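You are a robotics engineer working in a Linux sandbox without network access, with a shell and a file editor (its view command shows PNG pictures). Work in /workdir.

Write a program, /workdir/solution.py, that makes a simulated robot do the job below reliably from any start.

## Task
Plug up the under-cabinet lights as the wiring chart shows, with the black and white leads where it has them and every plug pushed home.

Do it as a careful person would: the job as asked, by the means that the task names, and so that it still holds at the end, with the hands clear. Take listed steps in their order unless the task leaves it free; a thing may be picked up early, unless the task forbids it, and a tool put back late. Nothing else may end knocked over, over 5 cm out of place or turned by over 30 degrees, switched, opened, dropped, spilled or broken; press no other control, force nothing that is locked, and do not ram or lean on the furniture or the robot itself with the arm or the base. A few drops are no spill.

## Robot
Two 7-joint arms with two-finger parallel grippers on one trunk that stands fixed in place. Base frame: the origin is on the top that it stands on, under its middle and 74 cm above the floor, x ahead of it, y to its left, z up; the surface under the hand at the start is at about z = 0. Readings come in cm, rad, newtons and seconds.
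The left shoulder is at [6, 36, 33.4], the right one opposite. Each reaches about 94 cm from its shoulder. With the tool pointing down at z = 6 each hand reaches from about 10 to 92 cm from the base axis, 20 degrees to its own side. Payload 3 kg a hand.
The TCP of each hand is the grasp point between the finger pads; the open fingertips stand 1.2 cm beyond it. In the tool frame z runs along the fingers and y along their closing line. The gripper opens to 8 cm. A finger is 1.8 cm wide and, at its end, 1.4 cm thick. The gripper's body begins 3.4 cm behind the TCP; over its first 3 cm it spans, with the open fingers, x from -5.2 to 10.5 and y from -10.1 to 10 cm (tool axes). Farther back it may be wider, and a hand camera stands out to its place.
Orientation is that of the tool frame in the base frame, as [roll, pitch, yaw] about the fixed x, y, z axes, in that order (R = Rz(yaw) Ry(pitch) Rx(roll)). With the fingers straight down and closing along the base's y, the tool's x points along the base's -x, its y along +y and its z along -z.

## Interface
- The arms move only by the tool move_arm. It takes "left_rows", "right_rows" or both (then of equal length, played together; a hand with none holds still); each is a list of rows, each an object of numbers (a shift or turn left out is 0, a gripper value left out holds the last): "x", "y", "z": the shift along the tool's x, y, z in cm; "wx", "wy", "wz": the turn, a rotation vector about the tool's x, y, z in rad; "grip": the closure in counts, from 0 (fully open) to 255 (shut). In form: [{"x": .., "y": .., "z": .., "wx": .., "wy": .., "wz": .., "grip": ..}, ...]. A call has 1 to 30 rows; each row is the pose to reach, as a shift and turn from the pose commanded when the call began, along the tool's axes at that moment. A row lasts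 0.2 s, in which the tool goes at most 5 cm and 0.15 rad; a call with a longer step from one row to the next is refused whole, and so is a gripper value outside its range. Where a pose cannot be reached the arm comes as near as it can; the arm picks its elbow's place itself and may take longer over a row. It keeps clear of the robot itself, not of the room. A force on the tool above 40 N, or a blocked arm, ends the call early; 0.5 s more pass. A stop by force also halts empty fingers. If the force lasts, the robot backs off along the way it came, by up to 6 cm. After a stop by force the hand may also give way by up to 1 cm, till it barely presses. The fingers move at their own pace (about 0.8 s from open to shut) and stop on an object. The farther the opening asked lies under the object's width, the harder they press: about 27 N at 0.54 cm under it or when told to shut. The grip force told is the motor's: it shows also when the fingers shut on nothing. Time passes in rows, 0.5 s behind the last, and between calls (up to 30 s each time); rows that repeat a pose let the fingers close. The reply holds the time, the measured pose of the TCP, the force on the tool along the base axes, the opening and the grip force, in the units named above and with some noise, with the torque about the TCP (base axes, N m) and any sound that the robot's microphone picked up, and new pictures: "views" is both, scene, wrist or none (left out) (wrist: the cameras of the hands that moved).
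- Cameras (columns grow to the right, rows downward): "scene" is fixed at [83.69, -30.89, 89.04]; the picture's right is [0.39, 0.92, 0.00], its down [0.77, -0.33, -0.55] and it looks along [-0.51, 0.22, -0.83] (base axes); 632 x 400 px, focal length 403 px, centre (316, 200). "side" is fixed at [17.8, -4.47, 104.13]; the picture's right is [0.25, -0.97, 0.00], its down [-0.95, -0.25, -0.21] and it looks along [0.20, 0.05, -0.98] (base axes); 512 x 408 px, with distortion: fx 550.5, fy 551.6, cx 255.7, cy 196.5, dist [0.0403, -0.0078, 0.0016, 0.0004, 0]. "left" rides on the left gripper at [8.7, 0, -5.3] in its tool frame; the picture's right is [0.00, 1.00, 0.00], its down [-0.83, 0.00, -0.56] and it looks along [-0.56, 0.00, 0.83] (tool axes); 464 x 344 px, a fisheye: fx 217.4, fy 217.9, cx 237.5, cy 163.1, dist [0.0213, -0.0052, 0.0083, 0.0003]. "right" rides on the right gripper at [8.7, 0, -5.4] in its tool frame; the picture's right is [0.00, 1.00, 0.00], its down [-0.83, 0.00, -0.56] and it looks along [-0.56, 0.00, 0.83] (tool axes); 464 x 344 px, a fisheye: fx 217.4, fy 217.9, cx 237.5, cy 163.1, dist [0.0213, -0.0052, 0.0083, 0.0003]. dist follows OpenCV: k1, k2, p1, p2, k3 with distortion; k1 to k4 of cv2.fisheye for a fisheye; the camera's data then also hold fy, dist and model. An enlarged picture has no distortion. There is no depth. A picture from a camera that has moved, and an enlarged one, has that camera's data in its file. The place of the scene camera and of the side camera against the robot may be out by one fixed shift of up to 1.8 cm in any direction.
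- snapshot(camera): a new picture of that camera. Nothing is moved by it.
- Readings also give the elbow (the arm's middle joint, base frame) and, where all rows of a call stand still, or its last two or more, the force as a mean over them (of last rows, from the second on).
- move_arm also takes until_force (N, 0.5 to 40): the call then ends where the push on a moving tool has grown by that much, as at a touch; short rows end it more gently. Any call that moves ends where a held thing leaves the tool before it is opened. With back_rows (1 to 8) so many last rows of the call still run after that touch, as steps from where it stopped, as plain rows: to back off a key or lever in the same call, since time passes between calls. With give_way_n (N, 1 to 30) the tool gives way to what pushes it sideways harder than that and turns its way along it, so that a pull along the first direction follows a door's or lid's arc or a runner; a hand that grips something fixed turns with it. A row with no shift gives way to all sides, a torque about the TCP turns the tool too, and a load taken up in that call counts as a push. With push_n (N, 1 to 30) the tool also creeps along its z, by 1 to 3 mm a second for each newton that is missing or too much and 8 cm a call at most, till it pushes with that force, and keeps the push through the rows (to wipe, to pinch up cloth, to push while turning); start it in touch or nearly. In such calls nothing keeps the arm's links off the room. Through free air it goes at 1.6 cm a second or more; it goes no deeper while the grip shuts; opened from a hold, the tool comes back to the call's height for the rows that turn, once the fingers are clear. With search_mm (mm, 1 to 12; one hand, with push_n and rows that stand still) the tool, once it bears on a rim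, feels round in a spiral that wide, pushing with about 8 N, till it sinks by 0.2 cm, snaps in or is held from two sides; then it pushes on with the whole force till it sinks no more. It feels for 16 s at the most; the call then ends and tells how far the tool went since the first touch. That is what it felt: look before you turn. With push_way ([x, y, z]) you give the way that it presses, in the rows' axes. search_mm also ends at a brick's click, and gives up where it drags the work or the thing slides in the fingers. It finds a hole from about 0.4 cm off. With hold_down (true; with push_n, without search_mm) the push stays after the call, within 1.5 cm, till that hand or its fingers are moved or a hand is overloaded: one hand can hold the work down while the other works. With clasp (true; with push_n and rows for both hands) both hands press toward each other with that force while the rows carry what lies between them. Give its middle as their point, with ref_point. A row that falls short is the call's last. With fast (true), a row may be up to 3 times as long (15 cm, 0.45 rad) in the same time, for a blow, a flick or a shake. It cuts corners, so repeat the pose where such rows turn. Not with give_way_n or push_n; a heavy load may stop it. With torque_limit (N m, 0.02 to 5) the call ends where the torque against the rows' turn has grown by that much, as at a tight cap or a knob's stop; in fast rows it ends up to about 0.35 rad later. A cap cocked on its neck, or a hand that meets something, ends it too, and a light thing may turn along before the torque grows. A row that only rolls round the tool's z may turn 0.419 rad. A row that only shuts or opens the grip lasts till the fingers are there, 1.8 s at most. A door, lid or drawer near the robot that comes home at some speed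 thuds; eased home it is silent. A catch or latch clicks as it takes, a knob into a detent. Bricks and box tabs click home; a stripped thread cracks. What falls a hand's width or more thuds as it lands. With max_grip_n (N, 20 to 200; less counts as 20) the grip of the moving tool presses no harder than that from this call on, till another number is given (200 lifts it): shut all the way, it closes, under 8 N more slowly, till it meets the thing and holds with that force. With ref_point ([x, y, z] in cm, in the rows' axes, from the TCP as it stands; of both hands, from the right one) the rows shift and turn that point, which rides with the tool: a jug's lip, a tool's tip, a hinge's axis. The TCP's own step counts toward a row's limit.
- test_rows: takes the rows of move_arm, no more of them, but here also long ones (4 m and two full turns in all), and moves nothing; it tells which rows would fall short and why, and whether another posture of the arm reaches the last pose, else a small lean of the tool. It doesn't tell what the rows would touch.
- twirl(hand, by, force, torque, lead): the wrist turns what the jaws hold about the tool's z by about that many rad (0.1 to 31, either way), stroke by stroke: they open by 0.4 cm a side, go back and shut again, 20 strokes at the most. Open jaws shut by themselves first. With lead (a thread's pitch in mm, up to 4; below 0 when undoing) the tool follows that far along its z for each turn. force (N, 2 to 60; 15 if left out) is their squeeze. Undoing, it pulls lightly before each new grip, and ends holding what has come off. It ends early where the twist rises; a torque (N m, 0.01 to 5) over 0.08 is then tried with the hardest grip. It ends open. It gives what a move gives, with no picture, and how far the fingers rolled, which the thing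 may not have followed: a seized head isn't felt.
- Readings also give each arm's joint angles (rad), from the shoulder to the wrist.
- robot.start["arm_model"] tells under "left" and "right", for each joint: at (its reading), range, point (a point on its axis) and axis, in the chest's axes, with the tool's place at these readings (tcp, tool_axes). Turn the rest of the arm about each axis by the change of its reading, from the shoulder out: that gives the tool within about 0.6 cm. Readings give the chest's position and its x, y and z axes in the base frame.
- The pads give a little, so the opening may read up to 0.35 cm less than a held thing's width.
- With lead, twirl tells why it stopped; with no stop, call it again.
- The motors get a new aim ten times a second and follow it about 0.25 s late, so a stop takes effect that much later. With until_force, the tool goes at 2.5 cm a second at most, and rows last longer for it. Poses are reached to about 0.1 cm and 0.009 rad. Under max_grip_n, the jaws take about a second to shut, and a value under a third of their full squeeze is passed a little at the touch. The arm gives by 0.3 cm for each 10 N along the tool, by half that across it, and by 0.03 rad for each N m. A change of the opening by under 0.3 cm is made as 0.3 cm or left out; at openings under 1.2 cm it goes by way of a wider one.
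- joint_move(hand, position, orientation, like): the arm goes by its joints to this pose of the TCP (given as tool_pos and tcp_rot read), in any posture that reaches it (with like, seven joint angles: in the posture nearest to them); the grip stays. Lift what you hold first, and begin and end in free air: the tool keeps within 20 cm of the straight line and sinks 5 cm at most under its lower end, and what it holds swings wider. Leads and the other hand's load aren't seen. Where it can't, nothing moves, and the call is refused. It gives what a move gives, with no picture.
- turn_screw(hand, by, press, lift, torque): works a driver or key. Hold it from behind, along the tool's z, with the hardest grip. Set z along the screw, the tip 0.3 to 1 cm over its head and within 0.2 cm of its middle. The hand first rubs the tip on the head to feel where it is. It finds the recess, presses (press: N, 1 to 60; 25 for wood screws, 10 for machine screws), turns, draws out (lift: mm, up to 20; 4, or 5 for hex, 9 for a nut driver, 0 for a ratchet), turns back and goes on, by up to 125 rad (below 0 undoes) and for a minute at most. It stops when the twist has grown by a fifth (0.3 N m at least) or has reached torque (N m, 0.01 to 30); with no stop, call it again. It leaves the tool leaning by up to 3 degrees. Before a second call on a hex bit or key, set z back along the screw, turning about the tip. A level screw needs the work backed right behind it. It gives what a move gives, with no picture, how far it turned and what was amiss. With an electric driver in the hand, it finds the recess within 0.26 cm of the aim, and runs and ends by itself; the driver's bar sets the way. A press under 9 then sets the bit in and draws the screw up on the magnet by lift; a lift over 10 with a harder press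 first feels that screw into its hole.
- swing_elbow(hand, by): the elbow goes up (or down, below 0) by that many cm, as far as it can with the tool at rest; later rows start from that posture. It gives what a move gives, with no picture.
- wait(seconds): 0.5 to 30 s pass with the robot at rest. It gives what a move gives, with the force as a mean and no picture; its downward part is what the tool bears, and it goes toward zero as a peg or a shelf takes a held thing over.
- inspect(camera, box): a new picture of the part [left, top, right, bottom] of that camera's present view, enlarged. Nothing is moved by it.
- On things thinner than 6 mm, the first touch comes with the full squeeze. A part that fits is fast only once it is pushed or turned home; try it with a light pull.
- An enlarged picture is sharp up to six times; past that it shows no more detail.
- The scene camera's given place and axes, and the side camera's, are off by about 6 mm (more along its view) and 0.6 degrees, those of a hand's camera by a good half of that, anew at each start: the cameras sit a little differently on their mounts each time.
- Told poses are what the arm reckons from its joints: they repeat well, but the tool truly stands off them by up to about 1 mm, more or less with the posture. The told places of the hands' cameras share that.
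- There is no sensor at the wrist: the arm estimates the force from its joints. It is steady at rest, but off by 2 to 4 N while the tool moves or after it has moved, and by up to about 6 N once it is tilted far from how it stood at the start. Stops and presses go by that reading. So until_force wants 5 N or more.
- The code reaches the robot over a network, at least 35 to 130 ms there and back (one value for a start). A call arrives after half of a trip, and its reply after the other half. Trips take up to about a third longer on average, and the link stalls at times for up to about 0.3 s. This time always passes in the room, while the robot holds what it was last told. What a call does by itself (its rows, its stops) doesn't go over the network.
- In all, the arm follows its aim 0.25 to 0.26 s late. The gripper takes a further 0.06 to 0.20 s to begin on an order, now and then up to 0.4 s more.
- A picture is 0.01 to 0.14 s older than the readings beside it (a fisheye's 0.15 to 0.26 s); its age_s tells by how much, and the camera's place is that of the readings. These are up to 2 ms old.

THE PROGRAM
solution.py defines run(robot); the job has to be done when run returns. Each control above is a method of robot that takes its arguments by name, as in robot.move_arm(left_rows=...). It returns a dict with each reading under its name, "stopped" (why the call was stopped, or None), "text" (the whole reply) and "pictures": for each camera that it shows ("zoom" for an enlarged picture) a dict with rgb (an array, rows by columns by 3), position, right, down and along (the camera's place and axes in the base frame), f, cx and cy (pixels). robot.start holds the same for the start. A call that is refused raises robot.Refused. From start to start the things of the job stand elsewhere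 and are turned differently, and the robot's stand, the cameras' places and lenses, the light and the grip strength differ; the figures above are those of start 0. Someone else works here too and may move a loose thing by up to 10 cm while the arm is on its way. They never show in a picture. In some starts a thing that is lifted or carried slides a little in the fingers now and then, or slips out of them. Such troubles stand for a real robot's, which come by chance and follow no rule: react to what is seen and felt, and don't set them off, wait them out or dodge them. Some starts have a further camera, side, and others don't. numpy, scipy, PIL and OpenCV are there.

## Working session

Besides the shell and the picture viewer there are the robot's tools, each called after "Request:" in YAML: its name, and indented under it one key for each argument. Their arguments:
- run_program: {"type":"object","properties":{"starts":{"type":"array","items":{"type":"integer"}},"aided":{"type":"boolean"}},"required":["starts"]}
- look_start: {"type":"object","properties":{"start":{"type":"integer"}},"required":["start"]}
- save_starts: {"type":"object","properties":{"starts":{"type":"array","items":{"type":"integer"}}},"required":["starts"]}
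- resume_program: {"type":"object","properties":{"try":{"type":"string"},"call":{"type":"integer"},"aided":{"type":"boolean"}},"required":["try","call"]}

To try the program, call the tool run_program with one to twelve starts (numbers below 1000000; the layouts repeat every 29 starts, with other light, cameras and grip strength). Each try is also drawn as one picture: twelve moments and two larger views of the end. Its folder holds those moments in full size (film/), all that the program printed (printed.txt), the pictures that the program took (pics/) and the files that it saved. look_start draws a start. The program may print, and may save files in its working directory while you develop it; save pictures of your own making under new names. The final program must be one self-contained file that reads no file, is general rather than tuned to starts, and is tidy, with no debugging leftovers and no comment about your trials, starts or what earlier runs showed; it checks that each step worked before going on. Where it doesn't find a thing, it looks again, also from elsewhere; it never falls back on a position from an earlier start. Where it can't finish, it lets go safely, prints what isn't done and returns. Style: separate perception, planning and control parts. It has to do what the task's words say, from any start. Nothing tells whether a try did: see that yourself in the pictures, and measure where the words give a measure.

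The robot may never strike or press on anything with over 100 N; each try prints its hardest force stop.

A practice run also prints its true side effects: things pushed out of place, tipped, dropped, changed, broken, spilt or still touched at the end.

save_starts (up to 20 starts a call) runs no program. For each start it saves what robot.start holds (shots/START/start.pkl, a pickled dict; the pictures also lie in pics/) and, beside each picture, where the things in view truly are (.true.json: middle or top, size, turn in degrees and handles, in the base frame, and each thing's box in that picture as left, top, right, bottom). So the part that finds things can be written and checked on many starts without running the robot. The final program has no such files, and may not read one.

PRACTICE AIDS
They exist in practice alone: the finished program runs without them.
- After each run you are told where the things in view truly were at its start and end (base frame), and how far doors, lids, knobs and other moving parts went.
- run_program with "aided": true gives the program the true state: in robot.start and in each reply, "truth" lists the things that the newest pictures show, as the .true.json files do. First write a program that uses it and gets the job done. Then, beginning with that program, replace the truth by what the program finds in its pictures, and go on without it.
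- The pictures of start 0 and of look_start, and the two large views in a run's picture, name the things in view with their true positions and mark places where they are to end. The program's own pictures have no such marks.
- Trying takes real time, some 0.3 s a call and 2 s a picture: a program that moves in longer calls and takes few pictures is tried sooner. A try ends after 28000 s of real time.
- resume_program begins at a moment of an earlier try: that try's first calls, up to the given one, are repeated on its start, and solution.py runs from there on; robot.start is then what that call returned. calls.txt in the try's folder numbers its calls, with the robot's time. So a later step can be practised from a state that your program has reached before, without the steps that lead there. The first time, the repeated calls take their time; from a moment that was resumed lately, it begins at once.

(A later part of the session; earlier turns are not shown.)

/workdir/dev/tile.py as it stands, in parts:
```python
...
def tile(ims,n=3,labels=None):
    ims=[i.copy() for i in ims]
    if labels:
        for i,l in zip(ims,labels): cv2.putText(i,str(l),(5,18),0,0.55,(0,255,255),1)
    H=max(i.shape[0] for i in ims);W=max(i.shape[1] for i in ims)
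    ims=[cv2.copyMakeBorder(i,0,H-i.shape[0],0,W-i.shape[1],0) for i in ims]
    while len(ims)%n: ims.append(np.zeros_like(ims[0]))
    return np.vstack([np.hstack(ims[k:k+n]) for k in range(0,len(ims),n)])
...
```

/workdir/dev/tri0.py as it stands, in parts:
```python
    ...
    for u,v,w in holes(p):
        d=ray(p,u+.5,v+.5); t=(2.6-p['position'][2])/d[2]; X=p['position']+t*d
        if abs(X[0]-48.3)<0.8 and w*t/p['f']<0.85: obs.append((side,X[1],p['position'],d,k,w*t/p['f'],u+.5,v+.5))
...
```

View /workdir/dev/t.png

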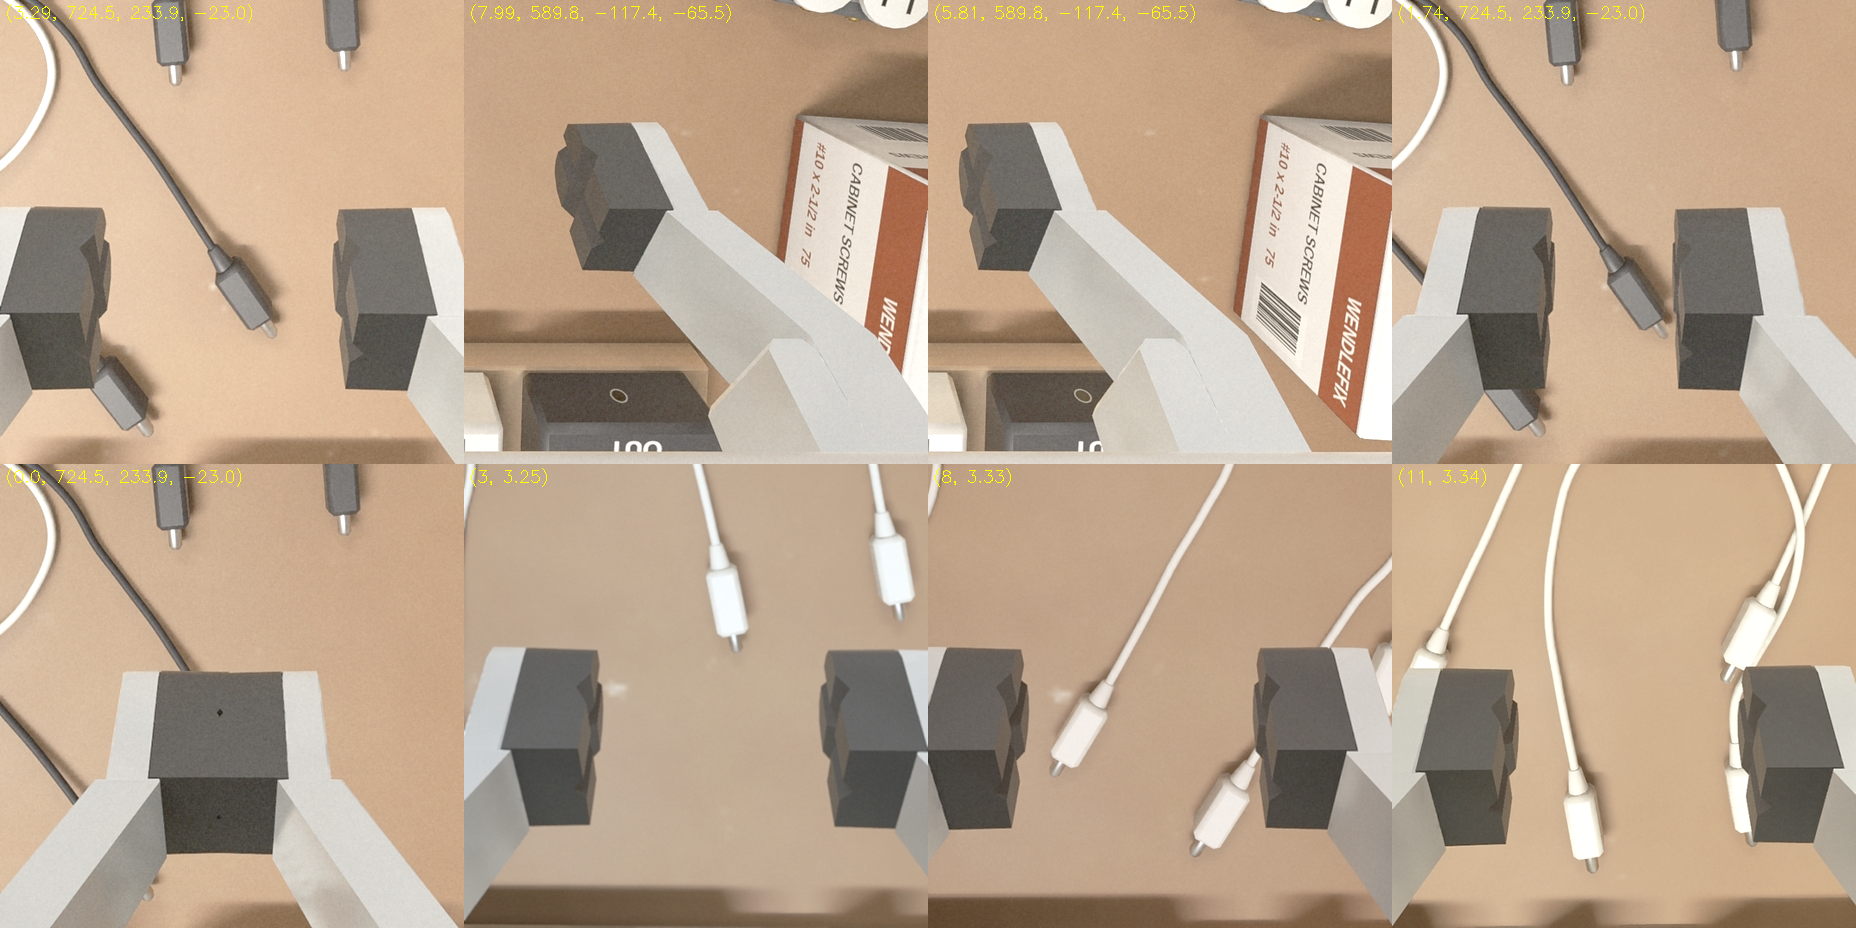

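```bash
mkdir -p /workdir/src; cd /workdir; cat > src/p1_base.py <<'E'
"""Plug up the under-cabinet lights as the wiring chart shows.

Lengths are in cm, angles in rad, forces in N; places are in the base frame unless a name says
otherwise. The file has three parts: perception (pictures to facts), planning (facts to the
next step) and control (steps to calls of the robot).
"""
import itertools
from dataclasses import dataclass, field

import cv2
import numpy as np
from scipy import ndimage
from scipy.spatial import cKDTree
from scipy.spatial.transform import Rotation

# ======================================================================================
# The hardware
# ======================================================================================

# The sockets from the supply's end of the rail on, and how far along the rail they sit.
SOCKETS = ("SUPPLY OUT", "DIMMER IN", "DIMMER OUT", "PUCK 1", "SPLITTER IN", "SPLITTER A",
           "SPLITTER B", "SPLITTER C", "PUCK 2", "LIGHT BAR IN", "LIGHT BAR LINK", "PUCK 3")
SOCKET_ALONG = np.array([0.0, 8.5, 13.5, 21.5, 29.8, 34.6, 39.4, 44.2, 52.5, 61.0, 69.0, 77.5])
SOCKET_Z = 3.5
SOCKET_RADIUS = 0.3

# A plug: half the length and half the width of its body, its pin and its strain relief.
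PLUG_HALF = 1.4
PLUG_SIDE = 0.65
PLUG_CHAMFER = 0.2
PIN_LENGTH = 1.0
PIN_RADIUS = 0.25
RELIEF_LENGTH = 1.0
CORD_RADIUS = 0.18

# The gripper, in its tool frame.
FINGER_TIP = 1.2
FINGER_HALF_WIDTH = 0.9
FINGER_THICKNESS = 1.4
PALM_HEIGHT = 3.4
FULL_GAP = 8.0

UP = np.array([0.0, 0.0, 1.0])
TOOL_DOWN = np.diag([-1.0, 1.0, -1.0])


def rotation(vector):
    return Rotation.from_rotvec(vector).as_matrix()


def heading(yaw):
    return np.array([np.cos(yaw), np.sin(yaw), 0.0])


def wrap(angle):
    return (angle + np.pi) % (2 * np.pi) - np.pi


def unit(vectors):
    return vectors / np.maximum(np.linalg.norm(vectors, axis=-1, keepdims=True), 1e-9)


def turned(yaw, pitch=0.0):
    """Axes whose x points to this yaw and dips by this pitch."""
    return rotation([0.0, 0.0, yaw]) @ rotation([0.0, pitch, 0.0])


@dataclass
class Pose:
    position: np.ndarray
    axes: np.ndarray

    def apply(self, points):
        return np.asarray(points) @ self.axes.T + self.position

    def local(self, points):
        return (np.asarray(points) - self.position) @ self.axes

    def then(self, inner):
        return Pose(self.apply(inner.position), self.axes @ inner.axes)

    def inverse(self):
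        return Pose(-self.position @ self.axes, self.axes.T)

    def shifted(self, shift):
        return Pose(self.position + shift, self.axes)


E
cat > src/p2_view.py <<'E'
# ======================================================================================
# Perception: pictures and edges
# ======================================================================================

@dataclass
class View:
    """An enlarged (pinhole) picture and the pose of the camera that took it."""
    rgb: np.ndarray
    camera: Pose
    focal: float
    centre: np.ndarray

    def project(self, points):
        seen = self.camera.local(points)
        return self.focal * seen[..., :2] / np.maximum(seen[..., 2:], 1e-3) + self.centre

    def rays(self, pixels):
        flat = (np.asarray(pixels, float) - self.centre) / self.focal
        return np.concatenate([flat, np.ones_like(flat[..., :1])], -1) @ self.camera.axes.T

    def on_plane(self, pixels, point, normal=UP):
        rays = self.rays(pixels)
        depth = (point - self.camera.position) @ normal / (rays @ normal)
        return self.camera.position + rays * depth[..., None]

    def margin(self, pixels):
        """How far pixels lie inside the picture."""
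        size = np.array(self.rgb.shape[1::-1]) - 1
        return np.minimum(pixels, size - pixels).min(-1)

    def placed(self, camera):
        return View(self.rgb, camera, self.focal, self.centre)


def sample(image, pixels, outside=None):
    """An image's values between its pixels, which are given as (column, row)."""
    mode = "nearest" if outside is None else "constant"
    return ndimage.map_coordinates(image, [pixels[..., 1], pixels[..., 0]], order=1, mode=mode,
                                   cval=outside or 0.0)


def blur(image, sigma):
    return cv2.GaussianBlur(image.astype(np.float32), (0, 0), sigma)


def disc(diameter):
    size = 2 * int(diameter / 2) + 1
    return cv2.getStructuringElement(cv2.MORPH_ELLIPSE, (size, size))


def log_grey(rgb, sigma=1.0):
    return np.log(blur(rgb.mean(-1), sigma) + 8.0)


def edge_points(view, starts, ends, inside, count):
    """Pixels along straight edges, and their normals, which point away from `inside`."""
    first, last, inner = view.project(starts), view.project(ends), view.project(inside)
    normals = unit((last - first)[:, ::-1] * [1.0, -1.0])
    normals *= np.sign(np.sum(normals * (first - inner), -1, keepdims=True))
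    share = (np.arange(count) + 0.5)[None, :, None] / count
    pixels = first[:, None] + share * (last - first)[:, None]
    return pixels.reshape(-1, 2), np.repeat(normals, count, 0)


def rise_across(image, pixels, normals):
    return (sample(image, pixels + normals) - sample(image, pixels - normals)) / 2


def best_shift(image, pixels, normals, reach, cap):
    """The shift in the picture that lays an outline on edges where the image rises outward."""
    steps = np.arange(-reach, reach + 1, 2.0)
    shifts = np.stack(np.meshgrid(steps, steps), -1).reshape(-1, 1, 2)
    rises = rise_across(blur(image, 1.2), pixels + shifts, normals)
    return shifts[np.clip(rises, -cap, cap).mean(1).argmax(), 0]


def find_edges(image, pixels, normals, reach):
    """For each pixel, the offset along its normal at which the image rises most, and that rise."""
    offsets = np.arange(-reach, reach + 0.25, 0.5)
    probes = pixels[:, None] + offsets[None, :, None] * normals[:, None]
    sideways = 1.5 * normals[:, None, ::-1] * [1.0, -1.0]
    rises = sum(rise_across(image, probes + k * sideways, normals[:, None]) for k in (-1, 0, 1)) / 3
    peak = (rises * (1 - 0.5 * (offsets / reach) ** 2)).argmax(1)
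    found = (peak > 0) & (peak < len(offsets) - 1)
    near = np.exp(-0.5 * ((offsets - offsets[peak][:, None]) / 2.0) ** 2) * np.maximum(rises, 0) ** 2
    offset = near @ offsets / np.maximum(near.sum(1), 1e-12)
    return offset, np.where(found, rises[np.arange(len(peak)), peak], 0.0)


def fit_outline(image, outline, guess, spread, reaches, min_rise, shift=(0.0, 0.0)):
    """Fit the parameters of outline(parameters) -> (pixels, normals) to the edges of an image.

    `spread` is how far each parameter may be expected to lie from the guess. Returns the
    parameters and, for each of the outline's points, whether it lies on an edge.
    """
    guess, spread = np.asarray(guess, float), np.asarray(spread, float)
    parameters, shift = guess.copy(), np.asarray(shift, float)
    for reach in reaches:
        pixels, normals = outline(parameters)
        offsets, rises = find_edges(image, pixels + shift, normals, reach)
        moved = [outline(parameters + 1e-4 * step)[0] for step in np.diag(spread)]
        slopes = np.stack([np.sum((there - pixels) * normals, -1) / 1e-4 for there in moved], -1)
        wanted, strength = offsets + normals @ shift, np.clip(rises / min_rise - 0.5, 0, 1)
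        misses = offsets
        for _ in range(4):
            weights = strength / (1 + (misses / (0.3 * reach)) ** 2) ** 2 / 4
            change = np.linalg.solve(slopes.T @ (weights[:, None] * slopes) + np.eye(len(guess)),
                                     slopes.T @ (weights * wanted) - (parameters - guess) / spread)
            misses = wanted - slopes @ change
        parameters, shift = parameters + change * spread, np.zeros(2)
    return parameters, (rises > min_rise) & (np.abs(misses) < 0.5 * reaches[-1])


E
cat > dev/fingerfit.py <<'E'
import sys,pickle,glob
exec(open('src/p1_base.py').read()+open('src/p2_view.py').read())
from scipy.optimize import least_squares
np.set_printoptions(suppress=True,linewidth=200,precision=3)
def told(x):
    p=x['pic']; tool=Pose(x['p'],x['R'])
    return tool.inverse().then(Pose(p['position'],Rotation.from_matrix(np.array([p['right'],p['down'],p['along']]).T).as_matrix()))
def mkview(p,cam): return View(p['rgb'],cam,p['f'],np.array([p['cx'],p['cy']])-0.5)
data=[];mounts=[]
for f in sorted(glob.glob('runs/01[01]_start*/out.pkl')):
    o=pickle.load(open(f,'rb'))
    for side in ('left','right'):
        xs=[x for x in o if x['tag'].startswith('finger') and x['side']==side]
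        ms=[told(x) for x in o if x['side']==side]
        m=Pose(np.mean([a.position for a in ms],0),Rotation.from_matrix([a.axes for a in ms]).mean().as_matrix())
        mounts.append(m)
        for x in xs:
            if x['gap']>0.1: data.append((len(mounts)-1,x,mkview(x['pic'],m)))
print(np.array([m.position for m in mounts]).mean(0),np.array([m.position for m in mounts]).std(0),mounts[0].axes,np.std([Rotation.from_matrix(m.axes@mounts[0].axes.T).as_rotvec() for m in mounts],0))
v=data[[i for i,d in enumerate(data) if abs(d[1]['gap']-3.29)<1e-6][0]][2]
v=mkview(dict(rgb=v.rgb,f=724.5,cx=233.9,cy=-23),mounts[0])
M=[]
for (u,w,d) in ((61,208,9.24),(69.5,313.7,7.95),(58,314.5,8.0),(52.5,389,8.83)):
    P=v.camera.position+v.rays(np.array([233.4+u,w]))*d; P[1]-=v.camera.position[1]; M.append(P)
M=np.array(M); print(M)
def edges(M,gap):
    A,B,C,D=M; y=np.array([0,1.,0]); lerp=lambda a,b,t:a+(b-a)*t
    S=np.array([A-0.55*y,lerp(A,B,.1),lerp(C,D,.12),D-0.45*y]); E=np.array([A-0.1*y,lerp(A,B,.9),lerp(C,D,.9),D-0.08*y])
    I=np.tile((B+C)/2-0.4*y,(4,1))
    return [np.vstack([(X+y*gap/2),(X+y*gap/2)*[1,-1,1]]) for X in (S,E,I)]
def cam(m,q): return Pose(m.position+q[:3],rotation(q[3:])@m.axes)
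Q=np.zeros((len(mounts),6)); SP=np.array([.25,.25,.25,.004,.004,.004])
ims=[log_grey(d[2].rgb) for d in data]
for it in range(4):
    obs=[]
    for (k,x,v),im in zip(data,ims):
        out=lambda q: edge_points(v.placed(cam(mounts[k],q)),*edges(M,x['gap']),8)
        if it==0 and x['tag']=='finger':
            px,n=out(Q[k]); ok=v.margin(px)>0; sh=best_shift(im,px,n,44,0.15)
            Q[k],on=fit_outline(im,out,Q[k],SP,(8,6,4,4),0.04,sh)
        px,n=out(Q[k]); off,r=find_edges(im,px,n,8 if it==0 else 4)
        obs.append((px+off[:,None]*n,n,(r>0.04)&(v.margin(px)>5)))
    def res(z):
        M_=z[:12].reshape(4,3); Q_=z[12:].reshape(-1,6); r=[(Q_/SP).ravel()*0.4]
        for (k,x,v),(t,n,ok) in zip(data,obs):
            px,_=edge_points(v.placed(cam(mounts[k],Q_[k])),*edges(M_,x['gap']),8); r.append(np.sum((px-t)*n,1)*ok)
        r.append((M_-M).ravel()*2)
        return np.concatenate(r)
    s=least_squares(res,np.r_[M.ravel(),Q.ravel()],loss='soft_l1',f_scale=0.7,x_scale=np.r_[np.ones(12)*.1,np.tile(SP,len(Q))],max_nfev=12)
    M=s.x[:12].reshape(4,3); Q=s.x[12:].reshape(-1,6)
    print(it,np.sqrt(np.mean(s.fun**2)),np.mean([o[2].mean() for o in obs])); print(M)
print(Q.mean(0),Q.std(0)); print(np.abs(Q).max(0)); print(Q[:4])
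pickle.dump((M,Q,mounts),open('dev/finger.pkl','wb'))
E
time python3 dev/fingerfit.py
```

```text
[ 8.65   0.002 -5.288] [0.052 0.061 0.068] [[ 0.    -0.826 -0.564]
 [ 1.     0.001 -0.001]
 [ 0.001 -0.564  0.826]] [0.001 0.001 0.001]
[[ 0.983  0.773  0.732]
 [ 1.093  0.759 -0.755]
 [ 1.038  0.637 -0.732]
 [-0.5    0.636 -0.777]]
0 0.563186814912628 0.73203125
[[ 0.755  0.938  0.963]
 [ 0.75   0.943 -0.788]
 [ 1.033  0.827 -0.514]
 [-0.767  0.761 -0.662]]
1 0.29420268526106863 0.777734375
[[ 0.75   0.947  0.979]
 [ 0.773  0.941 -0.789]
 [ 1.037  0.818 -0.556]
 [-0.855  0.786 -0.613]]
2 0.26823081583304187 0.78515625
[[ 0.771  0.954  1.072]
 [ 0.82   0.939 -0.649]
 [ 1.021  0.812 -0.487]
 [-0.859  0.799 -0.514]]
3 0.2516512004641298 0.792578125
[[ 0.807  0.953  1.096]
 [ 0.845  0.94  -0.644]
 [ 0.134  0.806 -0.472]
 [-0.832  0.8   -0.484]]
[ 0.017 -0.029 -0.009  0.001  0.    -0.001] [0.266 0.234 0.34  0.004 0.004 0.004]
[0.691 0.581 0.812 0.009 0.008 0.013]
[[-0.048  0.343 -0.396 -0.002 -0.004 -0.005]
 [ 0.082  0.139  0.462  0.009  0.008  0.003]
 [-0.293  0.194  0.025  0.002  0.     0.002]
 [ 0.005 -0.275  0.429  0.003  0.004 -0.002]]
real	0m36.133s
user	0m42.821s
sys	0m0.245s
```

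```bash
cd /workdir; python3 - <<'E'
s=open('dev/fingerfit.py').read()
s=s.replace("M=np.array(M); print(M)","M=np.array([[.83,.95,1.1],[.86,.94,-.65],[.86,.81,-.5],[-.86,.8,-.5]])")
s=s.replace("r.append((M_-M).ravel()*2)","r.append((M_-M).ravel()*0.5); r.append((M_[1:,0]-[.86,.86,-.86])*100)")
s=s.replace("best_shift(im,px,n,44,0.15)","best_shift(im,px,n,66,0.15)").replace("max_nfev=12","max_nfev=25")
s+="""
for i,((k,x,v),(t,n,ok)) in enumerate(zip(data,obs)):
    px,_=edge_points(v.placed(cam(mounts[k],Q[k])),*edges(M,x['gap']),8); print(k,x['gap'],ok.sum(),np.median(np.abs(np.sum((px-t)*n,1)[ok])).round(2),end=' | ')
"""
open('dev/fingerfit.py','w').write(s)
E
time python3 dev/fingerfit.py
```

```text
[ 8.65   0.002 -5.288] [0.052 0.061 0.068] [[ 0.    -0.826 -0.564]
 [ 1.     0.001 -0.001]
 [ 0.001 -0.564  0.826]] [0.001 0.001 0.001]
0 0.4787082339094297 0.7640625
[[ 0.789  0.954  1.104]
 [ 0.856  0.933 -0.919]
 [ 0.86   0.81  -0.463]
 [-0.856  0.803 -0.474]]
1 0.38107237605222566 0.78203125
[[ 0.76   0.955  1.123]
 [ 0.863  0.916 -2.8  ]
 [ 0.86   0.815 -0.426]
 [-0.863  0.796 -0.463]]
2 0.21376857148373588 0.27109375
[[ 0.806  0.956  1.155]
 [ 0.86   0.918 -3.209]
 [ 0.86   0.863 -0.209]
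 [-0.86   0.827 -0.321]]
3 0.22930263718672017 0.2890625
[[ 0.715  0.948  1.204]
 [ 0.86   0.899 -7.542]
 [ 0.86   0.836 -0.183]
 [-0.86   0.844 -0.209]]
[-0.    -0.025  0.013  0.001 -0.    -0.001] [0.217 0.216 0.297 0.004 0.002 0.004]
[0.458 0.579 0.737 0.009 0.004 0.011]
[[-0.145  0.447 -0.295  0.006 -0.004  0.003]
 [ 0.049  0.077  0.625  0.005  0.    -0.001]
 [-0.128  0.044 -0.097 -0.002  0.001 -0.003]
 [ 0.214 -0.149  0.317  0.005  0.003  0.001]]
0 3.31 20 0.14 | 1 3.28 19 0.21 | 2 3.26 15 0.24 | 3 3.32 19 0.16 | 4 3.3 19 0.19 | 5 3.3 21 0.18 | 6 3.32 23 0.12 | 7 3.34 22 0.18 | 8 3.28 18 0.14 | 9 3.32 22 0.15 | 10 3.34 23 0.2 | 11 3.28 19 0.12 | 12 3.29 21 0.12 | 12 7.99 12 0.21 | 12 5.81 11 0.17 | 12 1.74 23 0.2 | 13 3.29 15 0.26 | 13 7.96 12 0.3 | 13 5.74 12 0.1 | 13 1.74 29 0.33 | 14 3.28 21 0.22 | 14 7.97 12 0.27 | 14 5.77 11 0.31 | 14 1.77 20 0.31 | 15 3.25 20 0.15 | 15 7.97 12 0.28 | 15 5.77 12 0.04 | 15 1.77 22 0.27 | 16 3.31 18 0.15 | 17 3.29 20 0.14 | 18 3.34 19 0.21 | 19 3.28 20 0.17 | 20 3.3 21 0.24 | 21 3.3 18 0.16 | 22 3.32 19 0.17 | 23 3.3 19 0.12 | 24 3.33 19 0.11 | 25 3.33 20 0.16 | 26 3.3 21 0.11 | 27 3.27 21 0.15 | 
real	1m7.886s
user	1m22.113s
sys	0m0.220s
```

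```bash
cd /workdir && ls && ls dev src runs && cat src/p1_base.py
```

```text
dev
pics
runs
shots
solution.py
src
start0
dev:
finger.pkl
fingerfit.py
lib0.py
m0.png
m1.png
m2.png
mont.py
s0.png
s1.png
s2.png
t.png
t2.png
tile.py
tri0.py

runs:
003_start0
004_start0
005_start0
006_start0
007_start0
008_start0
009_start0
010_start0
010_start1
011_start10
011_start11
011_start12
011_start13
011_start2
011_start3
011_start4
011_start5
011_start6
011_start7
011_start8
011_start9

src:
p1_base.py
p2_view.py
"""Plug up the under-cabinet lights as the wiring chart shows.

Lengths are in cm, angles in rad, forces in N; places are in the base frame unless a name says
otherwise. The file has three parts: perception (pictures to facts), planning (facts to the
next step) and control (steps to calls of the robot).
"""
import itertools
from dataclasses import dataclass, field

import cv2
import numpy as np
from scipy import ndimage
from scipy.spatial import cKDTree
from scipy.spatial.transform import Rotation

# ======================================================================================
# The hardware
# ======================================================================================

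# The sockets from the supply's end of the rail on, and how far along the rail they sit.
SOCKETS = ("SUPPLY OUT", "DIMMER IN", "DIMMER OUT", "PUCK 1", "SPLITTER IN", "SPLITTER A",
           "SPLITTER B", "SPLITTER C", "PUCK 2", "LIGHT BAR IN", "LIGHT BAR LINK", "PUCK 3")
SOCKET_ALONG = np.array([0.0, 8.5, 13.5, 21.5, 29.8, 34.6, 39.4, 44.2, 52.5, 61.0, 69.0, 77.5])
SOCKET_Z = 3.5
SOCKET_RADIUS = 0.3

# A plug: half the length and half the width of its body, its pin and its strain relief.
PLUG_HALF = 1.4
PLUG_SIDE = 0.65
PLUG_CHAMFER = 0.2
PIN_LENGTH = 1.0
PIN_RADIUS = 0.25
RELIEF_LENGTH = 1.0
CORD_RADIUS = 0.18

# The gripper, in its tool frame.
FINGER_TIP = 1.2
FINGER_HALF_WIDTH = 0.9
FINGER_THICKNESS = 1.4
PALM_HEIGHT = 3.4
FULL_GAP = 8.0

UP = np.array([0.0, 0.0, 1.0])
TOOL_DOWN = np.diag([-1.0, 1.0, -1.0])


def rotation(vector):
    return Rotation.from_rotvec(vector).as_matrix()


def heading(yaw):
    return np.array([np.cos(yaw), np.sin(yaw), 0.0])


def wrap(angle):
    return (angle + np.pi) % (2 * np.pi) - np.pi


def unit(vectors):
    return vectors / np.maximum(np.linalg.norm(vectors, axis=-1, keepdims=True), 1e-9)


def turned(yaw, pitch=0.0):
    """Axes whose x points to this yaw and dips by this pitch."""
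    return rotation([0.0, 0.0, yaw]) @ rotation([0.0, pitch, 0.0])


@dataclass
class Pose:
    position: np.ndarray
    axes: np.ndarray

    def apply(self, points):
        return np.asarray(points) @ self.axes.T + self.position

    def local(self, points):
        return (np.asarray(points) - self.position) @ self.axes

    def then(self, inner):
        return Pose(self.apply(inner.position), self.axes @ inner.axes)

    def inverse(self):
        return Pose(-self.position @ self.axes, self.axes.T)

    def shifted(self, shift):
        return Pose(self.position + shift, self.axes)
```

```bash
cd /workdir && cat src/p2_view.py && cat dev/lib0.py && cat dev/tile.py && cat solution.py | tail -60
```

```text
# ======================================================================================
# Perception: pictures and edges
# ======================================================================================

@dataclass
class View:
    """An enlarged (pinhole) picture and the pose of the camera that took it."""
    rgb: np.ndarray
    camera: Pose
    focal: float
    centre: np.ndarray

    def project(self, points):
        seen = self.camera.local(points)
        return self.focal * seen[..., :2] / np.maximum(seen[..., 2:], 1e-3) + self.centre

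    def rays(self, pixels):
        flat = (np.asarray(pixels, float) - self.centre) / self.focal
        return np.concatenate([flat, np.ones_like(flat[..., :1])], -1) @ self.camera.axes.T

    def on_plane(self, pixels, point, normal=UP):
        rays = self.rays(pixels)
        depth = (point - self.camera.position) @ normal / (rays @ normal)
        return self.camera.position + rays * depth[..., None]

    def margin(self, pixels):
        """How far pixels lie inside the picture."""
        size = np.array(self.rgb.shape[1::-1]) - 1
        return np.minimum(pixels, size - pixels).min(-1)

    def placed(self, camera):
        return View(self.rgb, camera, self.focal, self.centre)


def sample(image, pixels, outside=None):
    """An image's values between its pixels, which are given as (column, row)."""
    mode = "nearest" if outside is None else "constant"
    return ndimage.map_coordinates(image, [pixels[..., 1], pixels[..., 0]], order=1, mode=mode,
                                   cval=outside or 0.0)


def blur(image, sigma):
    return cv2.GaussianBlur(image.astype(np.float32), (0, 0), sigma)


def disc(diameter):
    size = 2 * int(diameter / 2) + 1
    return cv2.getStructuringElement(cv2.MORPH_ELLIPSE, (size, size))


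def log_grey(rgb, sigma=1.0):
    return np.log(blur(rgb.mean(-1), sigma) + 8.0)


def edge_points(view, starts, ends, inside, count):
    """Pixels along straight edges, and their normals, which point away from `inside`."""
    first, last, inner = view.project(starts), view.project(ends), view.project(inside)
    normals = unit((last - first)[:, ::-1] * [1.0, -1.0])
    normals *= np.sign(np.sum(normals * (first - inner), -1, keepdims=True))
    share = (np.arange(count) + 0.5)[None, :, None] / count
    pixels = first[:, None] + share * (last - first)[:, None]
    return pixels.reshape(-1, 2), np.repeat(normals, count, 0)


def rise_across(image, pixels, normals):
    return (sample(image, pixels + normals) - sample(image, pixels - normals)) / 2


def best_shift(image, pixels, normals, reach, cap):
    """The shift in the picture that lays an outline on edges where the image rises outward."""
    steps = np.arange(-reach, reach + 1, 2.0)
    shifts = np.stack(np.meshgrid(steps, steps), -1).reshape(-1, 1, 2)
    rises = rise_across(blur(image, 1.2), pixels + shifts, normals)
    return shifts[np.clip(rises, -cap, cap).mean(1).argmax(), 0]


def find_edges(image, pixels, normals, reach):
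    """For each pixel, the offset along its normal at which the image rises most, and that rise."""
    offsets = np.arange(-reach, reach + 0.25, 0.5)
    probes = pixels[:, None] + offsets[None, :, None] * normals[:, None]
    sideways = 1.5 * normals[:, None, ::-1] * [1.0, -1.0]
    rises = sum(rise_across(image, probes + k * sideways, normals[:, None]) for k in (-1, 0, 1)) / 3
    peak = (rises * (1 - 0.5 * (offsets / reach) ** 2)).argmax(1)
    found = (peak > 0) & (peak < len(offsets) - 1)
    near = np.exp(-0.5 * ((offsets - offsets[peak][:, None]) / 2.0) ** 2) * np.maximum(rises, 0) ** 2
    offset = near @ offsets / np.maximum(near.sum(1), 1e-12)
    return offset, np.where(found, rises[np.arange(len(peak)), peak], 0.0)


def fit_outline(image, outline, guess, spread, reaches, min_rise, shift=(0.0, 0.0)):
    """Fit the parameters of outline(parameters) -> (pixels, normals) to the edges of an image.

    `spread` is how far each parameter may be expected to lie from the guess. Returns the
    parameters and, for each of the outline's points, whether it lies on an edge.
    """
    guess, spread = np.asarray(guess, float), np.asarray(spread, float)
    parameters, shift = guess.copy(), np.asarray(shift, float)
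    for reach in reaches:
        pixels, normals = outline(parameters)
        offsets, rises = find_edges(image, pixels + shift, normals, reach)
        moved = [outline(parameters + 1e-4 * step)[0] for step in np.diag(spread)]
        slopes = np.stack([np.sum((there - pixels) * normals, -1) / 1e-4 for there in moved], -1)
        wanted, strength = offsets + normals @ shift, np.clip(rises / min_rise - 0.5, 0, 1)
        misses = offsets
        for _ in range(4):
            weights = strength / (1 + (misses / (0.3 * reach)) ** 2) ** 2 / 4
            change = np.linalg.solve(slopes.T @ (weights[:, None] * slopes) + np.eye(len(guess)),
                                     slopes.T @ (weights * wanted) - (parameters - guess) / spread)
            misses = wanted - slopes @ change
        parameters, shift = parameters + change * spread, np.zeros(2)
    return parameters, (rises > min_rise) & (np.abs(misses) < 0.5 * reaches[-1])


import numpy as np, pickle, cv2, time
from scipy.spatial.transform import Rotation as Rot
def rpy(r): return Rot.from_euler('xyz',r).as_matrix()
DOWN=np.array([[-1,0,0],[0,1,0],[0,0,-1.]])
def Rz(a): return Rot.from_euler('z',a).as_matrix()
def Ry(a): return Rot.from_euler('y',a).as_matrix()
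def Rx(a): return Rot.from_euler('x',a).as_matrix()
class Arm:
    def __init__(s,robot,side):
        s.r=robot; s.side=side; s.upd(robot.start); s.p=s.mp.copy(); s.R=s.mR.copy()
    def upd(s,rep):
        s.rep=rep
        s.mp=np.array(rep[s.side+'_tool_pos']); s.mR=rpy(rep[s.side+'_tcp_rot'])
        s.F=np.array(rep[s.side+'_contact_force']); s.gap=rep[s.side+'_finger_gap']
    def rows(s,p,R,step=4.0,grip=None,hold=0):
        d=s.R.T@(np.array(p)-s.p); w=Rot.from_matrix(s.R.T@R).as_rotvec()
        n=int(max(1,np.ceil(np.linalg.norm(d)/step),np.ceil(np.linalg.norm(w)/0.13)))
        rows=[]
        for k in list(range(1,n+1))+[n]*hold:
            t=k/n
            r=dict(zip(['x','y','z','wx','wy','wz'],[float(v) for v in np.r_[d*t,w*t]]))
            if grip is not None: r['grip']=grip
            rows.append(r)
        return rows
    def go(s,p,R=None,step=4.0,grip=None,hold=0,**kw):
        if R is None: R=s.R
        rep=s.r.move_arm(**{s.side+'_rows':s.rows(p,R,step,grip,hold)},**kw)
        s.upd(rep)
        if rep['stopped']:
            s.p=s.mp.copy(); s.R=s.mR.copy(); print('STOP',rep['stopped'])
        else:
            s.p=np.array(p,float); s.R=R.copy()
        return rep
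CAMP=np.array([8.7,0,-5.3])
def fish_px(cam,P):
    d=np.array(P)-cam['position']; x,y,z=d@cam['right'],d@cam['down'],d@cam['along']
    r=np.hypot(x,y); th=np.arctan2(r,z); k=cam['dist']
    td=th*(1+k[0]*th**2+k[1]*th**4+k[2]*th**6+k[3]*th**8)
    return np.array([cam['cx']+cam['f']*td*x/max(r,1e-9),cam['cy']+cam['fy']*td*y/max(r,1e-9)])
def look_pose(target,dist,elev,yaw):
    """tool pose so the camera axis points at target from elevation elev (rad, below horizontal), heading yaw"""
    pitch=np.radians(55.8)-elev
    R=Rz(yaw)@Ry(-pitch)@DOWN
    al=R@np.array([-0.562,0,0.827])
    c=np.array(target)-dist*al
    return c-R@CAMP,R
import sys,cv2,numpy as np
def tile(ims,n=3,labels=None):
    ims=[i.copy() for i in ims]
    if labels:
        for i,l in zip(ims,labels): cv2.putText(i,str(l),(5,18),0,0.55,(0,255,255),1)
    H=max(i.shape[0] for i in ims);W=max(i.shape[1] for i in ims)
    ims=[cv2.copyMakeBorder(i,0,H-i.shape[0],0,W-i.shape[1],0) for i in ims]
    while len(ims)%n: ims.append(np.zeros_like(ims[0]))
    return np.vstack([np.hstack(ims[k:k+n]) for k in range(0,len(ims),n)])
if __name__=='__main__':
    fs=sys.argv[3:]
    cv2.imwrite(sys.argv[1],tile([cv2.imread(f) for f in fs],int(sys.argv[2]),[f.split('/')[-1] for f in fs]))
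        rows=[]
        for k in list(range(1,n+1))+[n]*hold:
            t=k/n
            r=dict(zip(['x','y','z','wx','wy','wz'],[float(v) for v in np.r_[d*t,w*t]]))
            if grip is not None: r['grip']=grip
            rows.append(r)
        return rows
    def go(s,p,R=None,step=4.0,grip=None,hold=0,**kw):
        if R is None: R=s.R
        rep=s.r.move_arm(**{s.side+'_rows':s.rows(p,R,step,grip,hold)},**kw)
        s.upd(rep)
        if rep['stopped']:
            s.p=s.mp.copy(); s.R=s.mR.copy(); print('STOP',rep['stopped'])
        else:
            s.p=np.array(p,float); s.R=R.copy()
        return rep
CAMP=np.array([8.7,0,-5.3])
def fish_px(cam,P):
    d=np.array(P)-cam['position']; x,y,z=d@cam['right'],d@cam['down'],d@cam['along']
    r=np.hypot(x,y); th=np.arctan2(r,z); k=cam['dist']
    td=th*(1+k[0]*th**2+k[1]*th**4+k[2]*th**6+k[3]*th**8)
    return np.array([cam['cx']+cam['f']*td*x/max(r,1e-9),cam['cy']+cam['fy']*td*y/max(r,1e-9)])
def look_pose(target,dist,elev,yaw):
    """tool pose so the camera axis points at target from elevation elev (rad, below horizontal), heading yaw"""
    pitch=np.radians(55.8)-elev
    R=Rz(yaw)@Ry(-pitch)@DOWN
    al=R@np.array([-0.562,0,0.827])
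    c=np.array(target)-dist*al
    return c-R@CAMP,R
def run(robot):
    L=Arm(robot,'left');R=Arm(robot,'right')
    r=np.radians; out=[]
    lens={s:robot.start['pictures'][s] for s in ('left','right')}
    def settle(A): A.upd(robot.wait(seconds=0.5))
    def zoom(A,tag,box):
        rep=robot.inspect(camera=A.side,box=box); out.append(dict(tag=tag,side=A.side,pic=rep['pictures']['zoom'],p=A.mp,R=A.mR,gap=A.gap,truth=rep.get('truth')))
    def zoom_on(A,tag,pts):
        cam=dict(lens[A.side]); cam['position']=A.mp+A.mR@CAMP
        cam['right']=A.mR@[0,1,0]; cam['down']=A.mR@[-.827,0,-.562]; cam['along']=A.mR@[-.562,0,.827]
        px=np.array([fish_px(cam,p) for p in pts]); lo=np.clip(px.min(0),0,[464,344]); hi=np.clip(px.max(0),0,[464,344])
        zoom(A,tag,[int(lo[0]),int(lo[1]),int(hi[0]),int(hi[1])])
    def at(c,tilt,yaw=0):
        Q=Rz(yaw)@Ry(r(34.2-tilt))@DOWN; return np.array(c)-Q@CAMP,Q
    L.go([L.p[0],L.p[1],38]); R.go([R.p[0],R.p[1],38])
    R.go([36,-52,38],DOWN); L.go([36,52,38],DOWN)
    for A,s in ((L,1),(R,-1)):
        A.go(*at([22,22*s,30],42)); settle(A)
        for y0 in (-2,22): zoom_on(A,'rail',[[48.5,s*y0,3.5],[48.5,s*(y0+30),3.5],[40,s*(y0+15),0],[57,s*(y0+15),3.5]])
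        A.go(*at([24,18*s,30],5),grip=150,hold=3); settle(A)
        zoom(A,'finger',[177,170,297,290])
        if robot.start['left_tool_pos'][0] in (66.17,62.18):
            for g in (0,70,200,255):
                A.go(A.p,grip=g,hold=5); zoom(A,'finger%d'%g,[177,170,297,290] if g>100 else [280,190,390,300])
        A.go(*at([29,0,62],6),grip=0); settle(A)
        for y in (-40,0,40): zoom_on(A,'top',[[11,y,0],[53,y,0],[32,y-21,0],[32,y+21,0]])
        if s==1:
            A.go(*at([28,0,42],54)); settle(A)
            zoom_on(A,'chart',[[58,0,0],[75,0,22],[66,36,10],[66,-36,10]])
        A.go([36,52*s,38],DOWN)
    pickle.dump(out,open('out.pkl','wb'))
```

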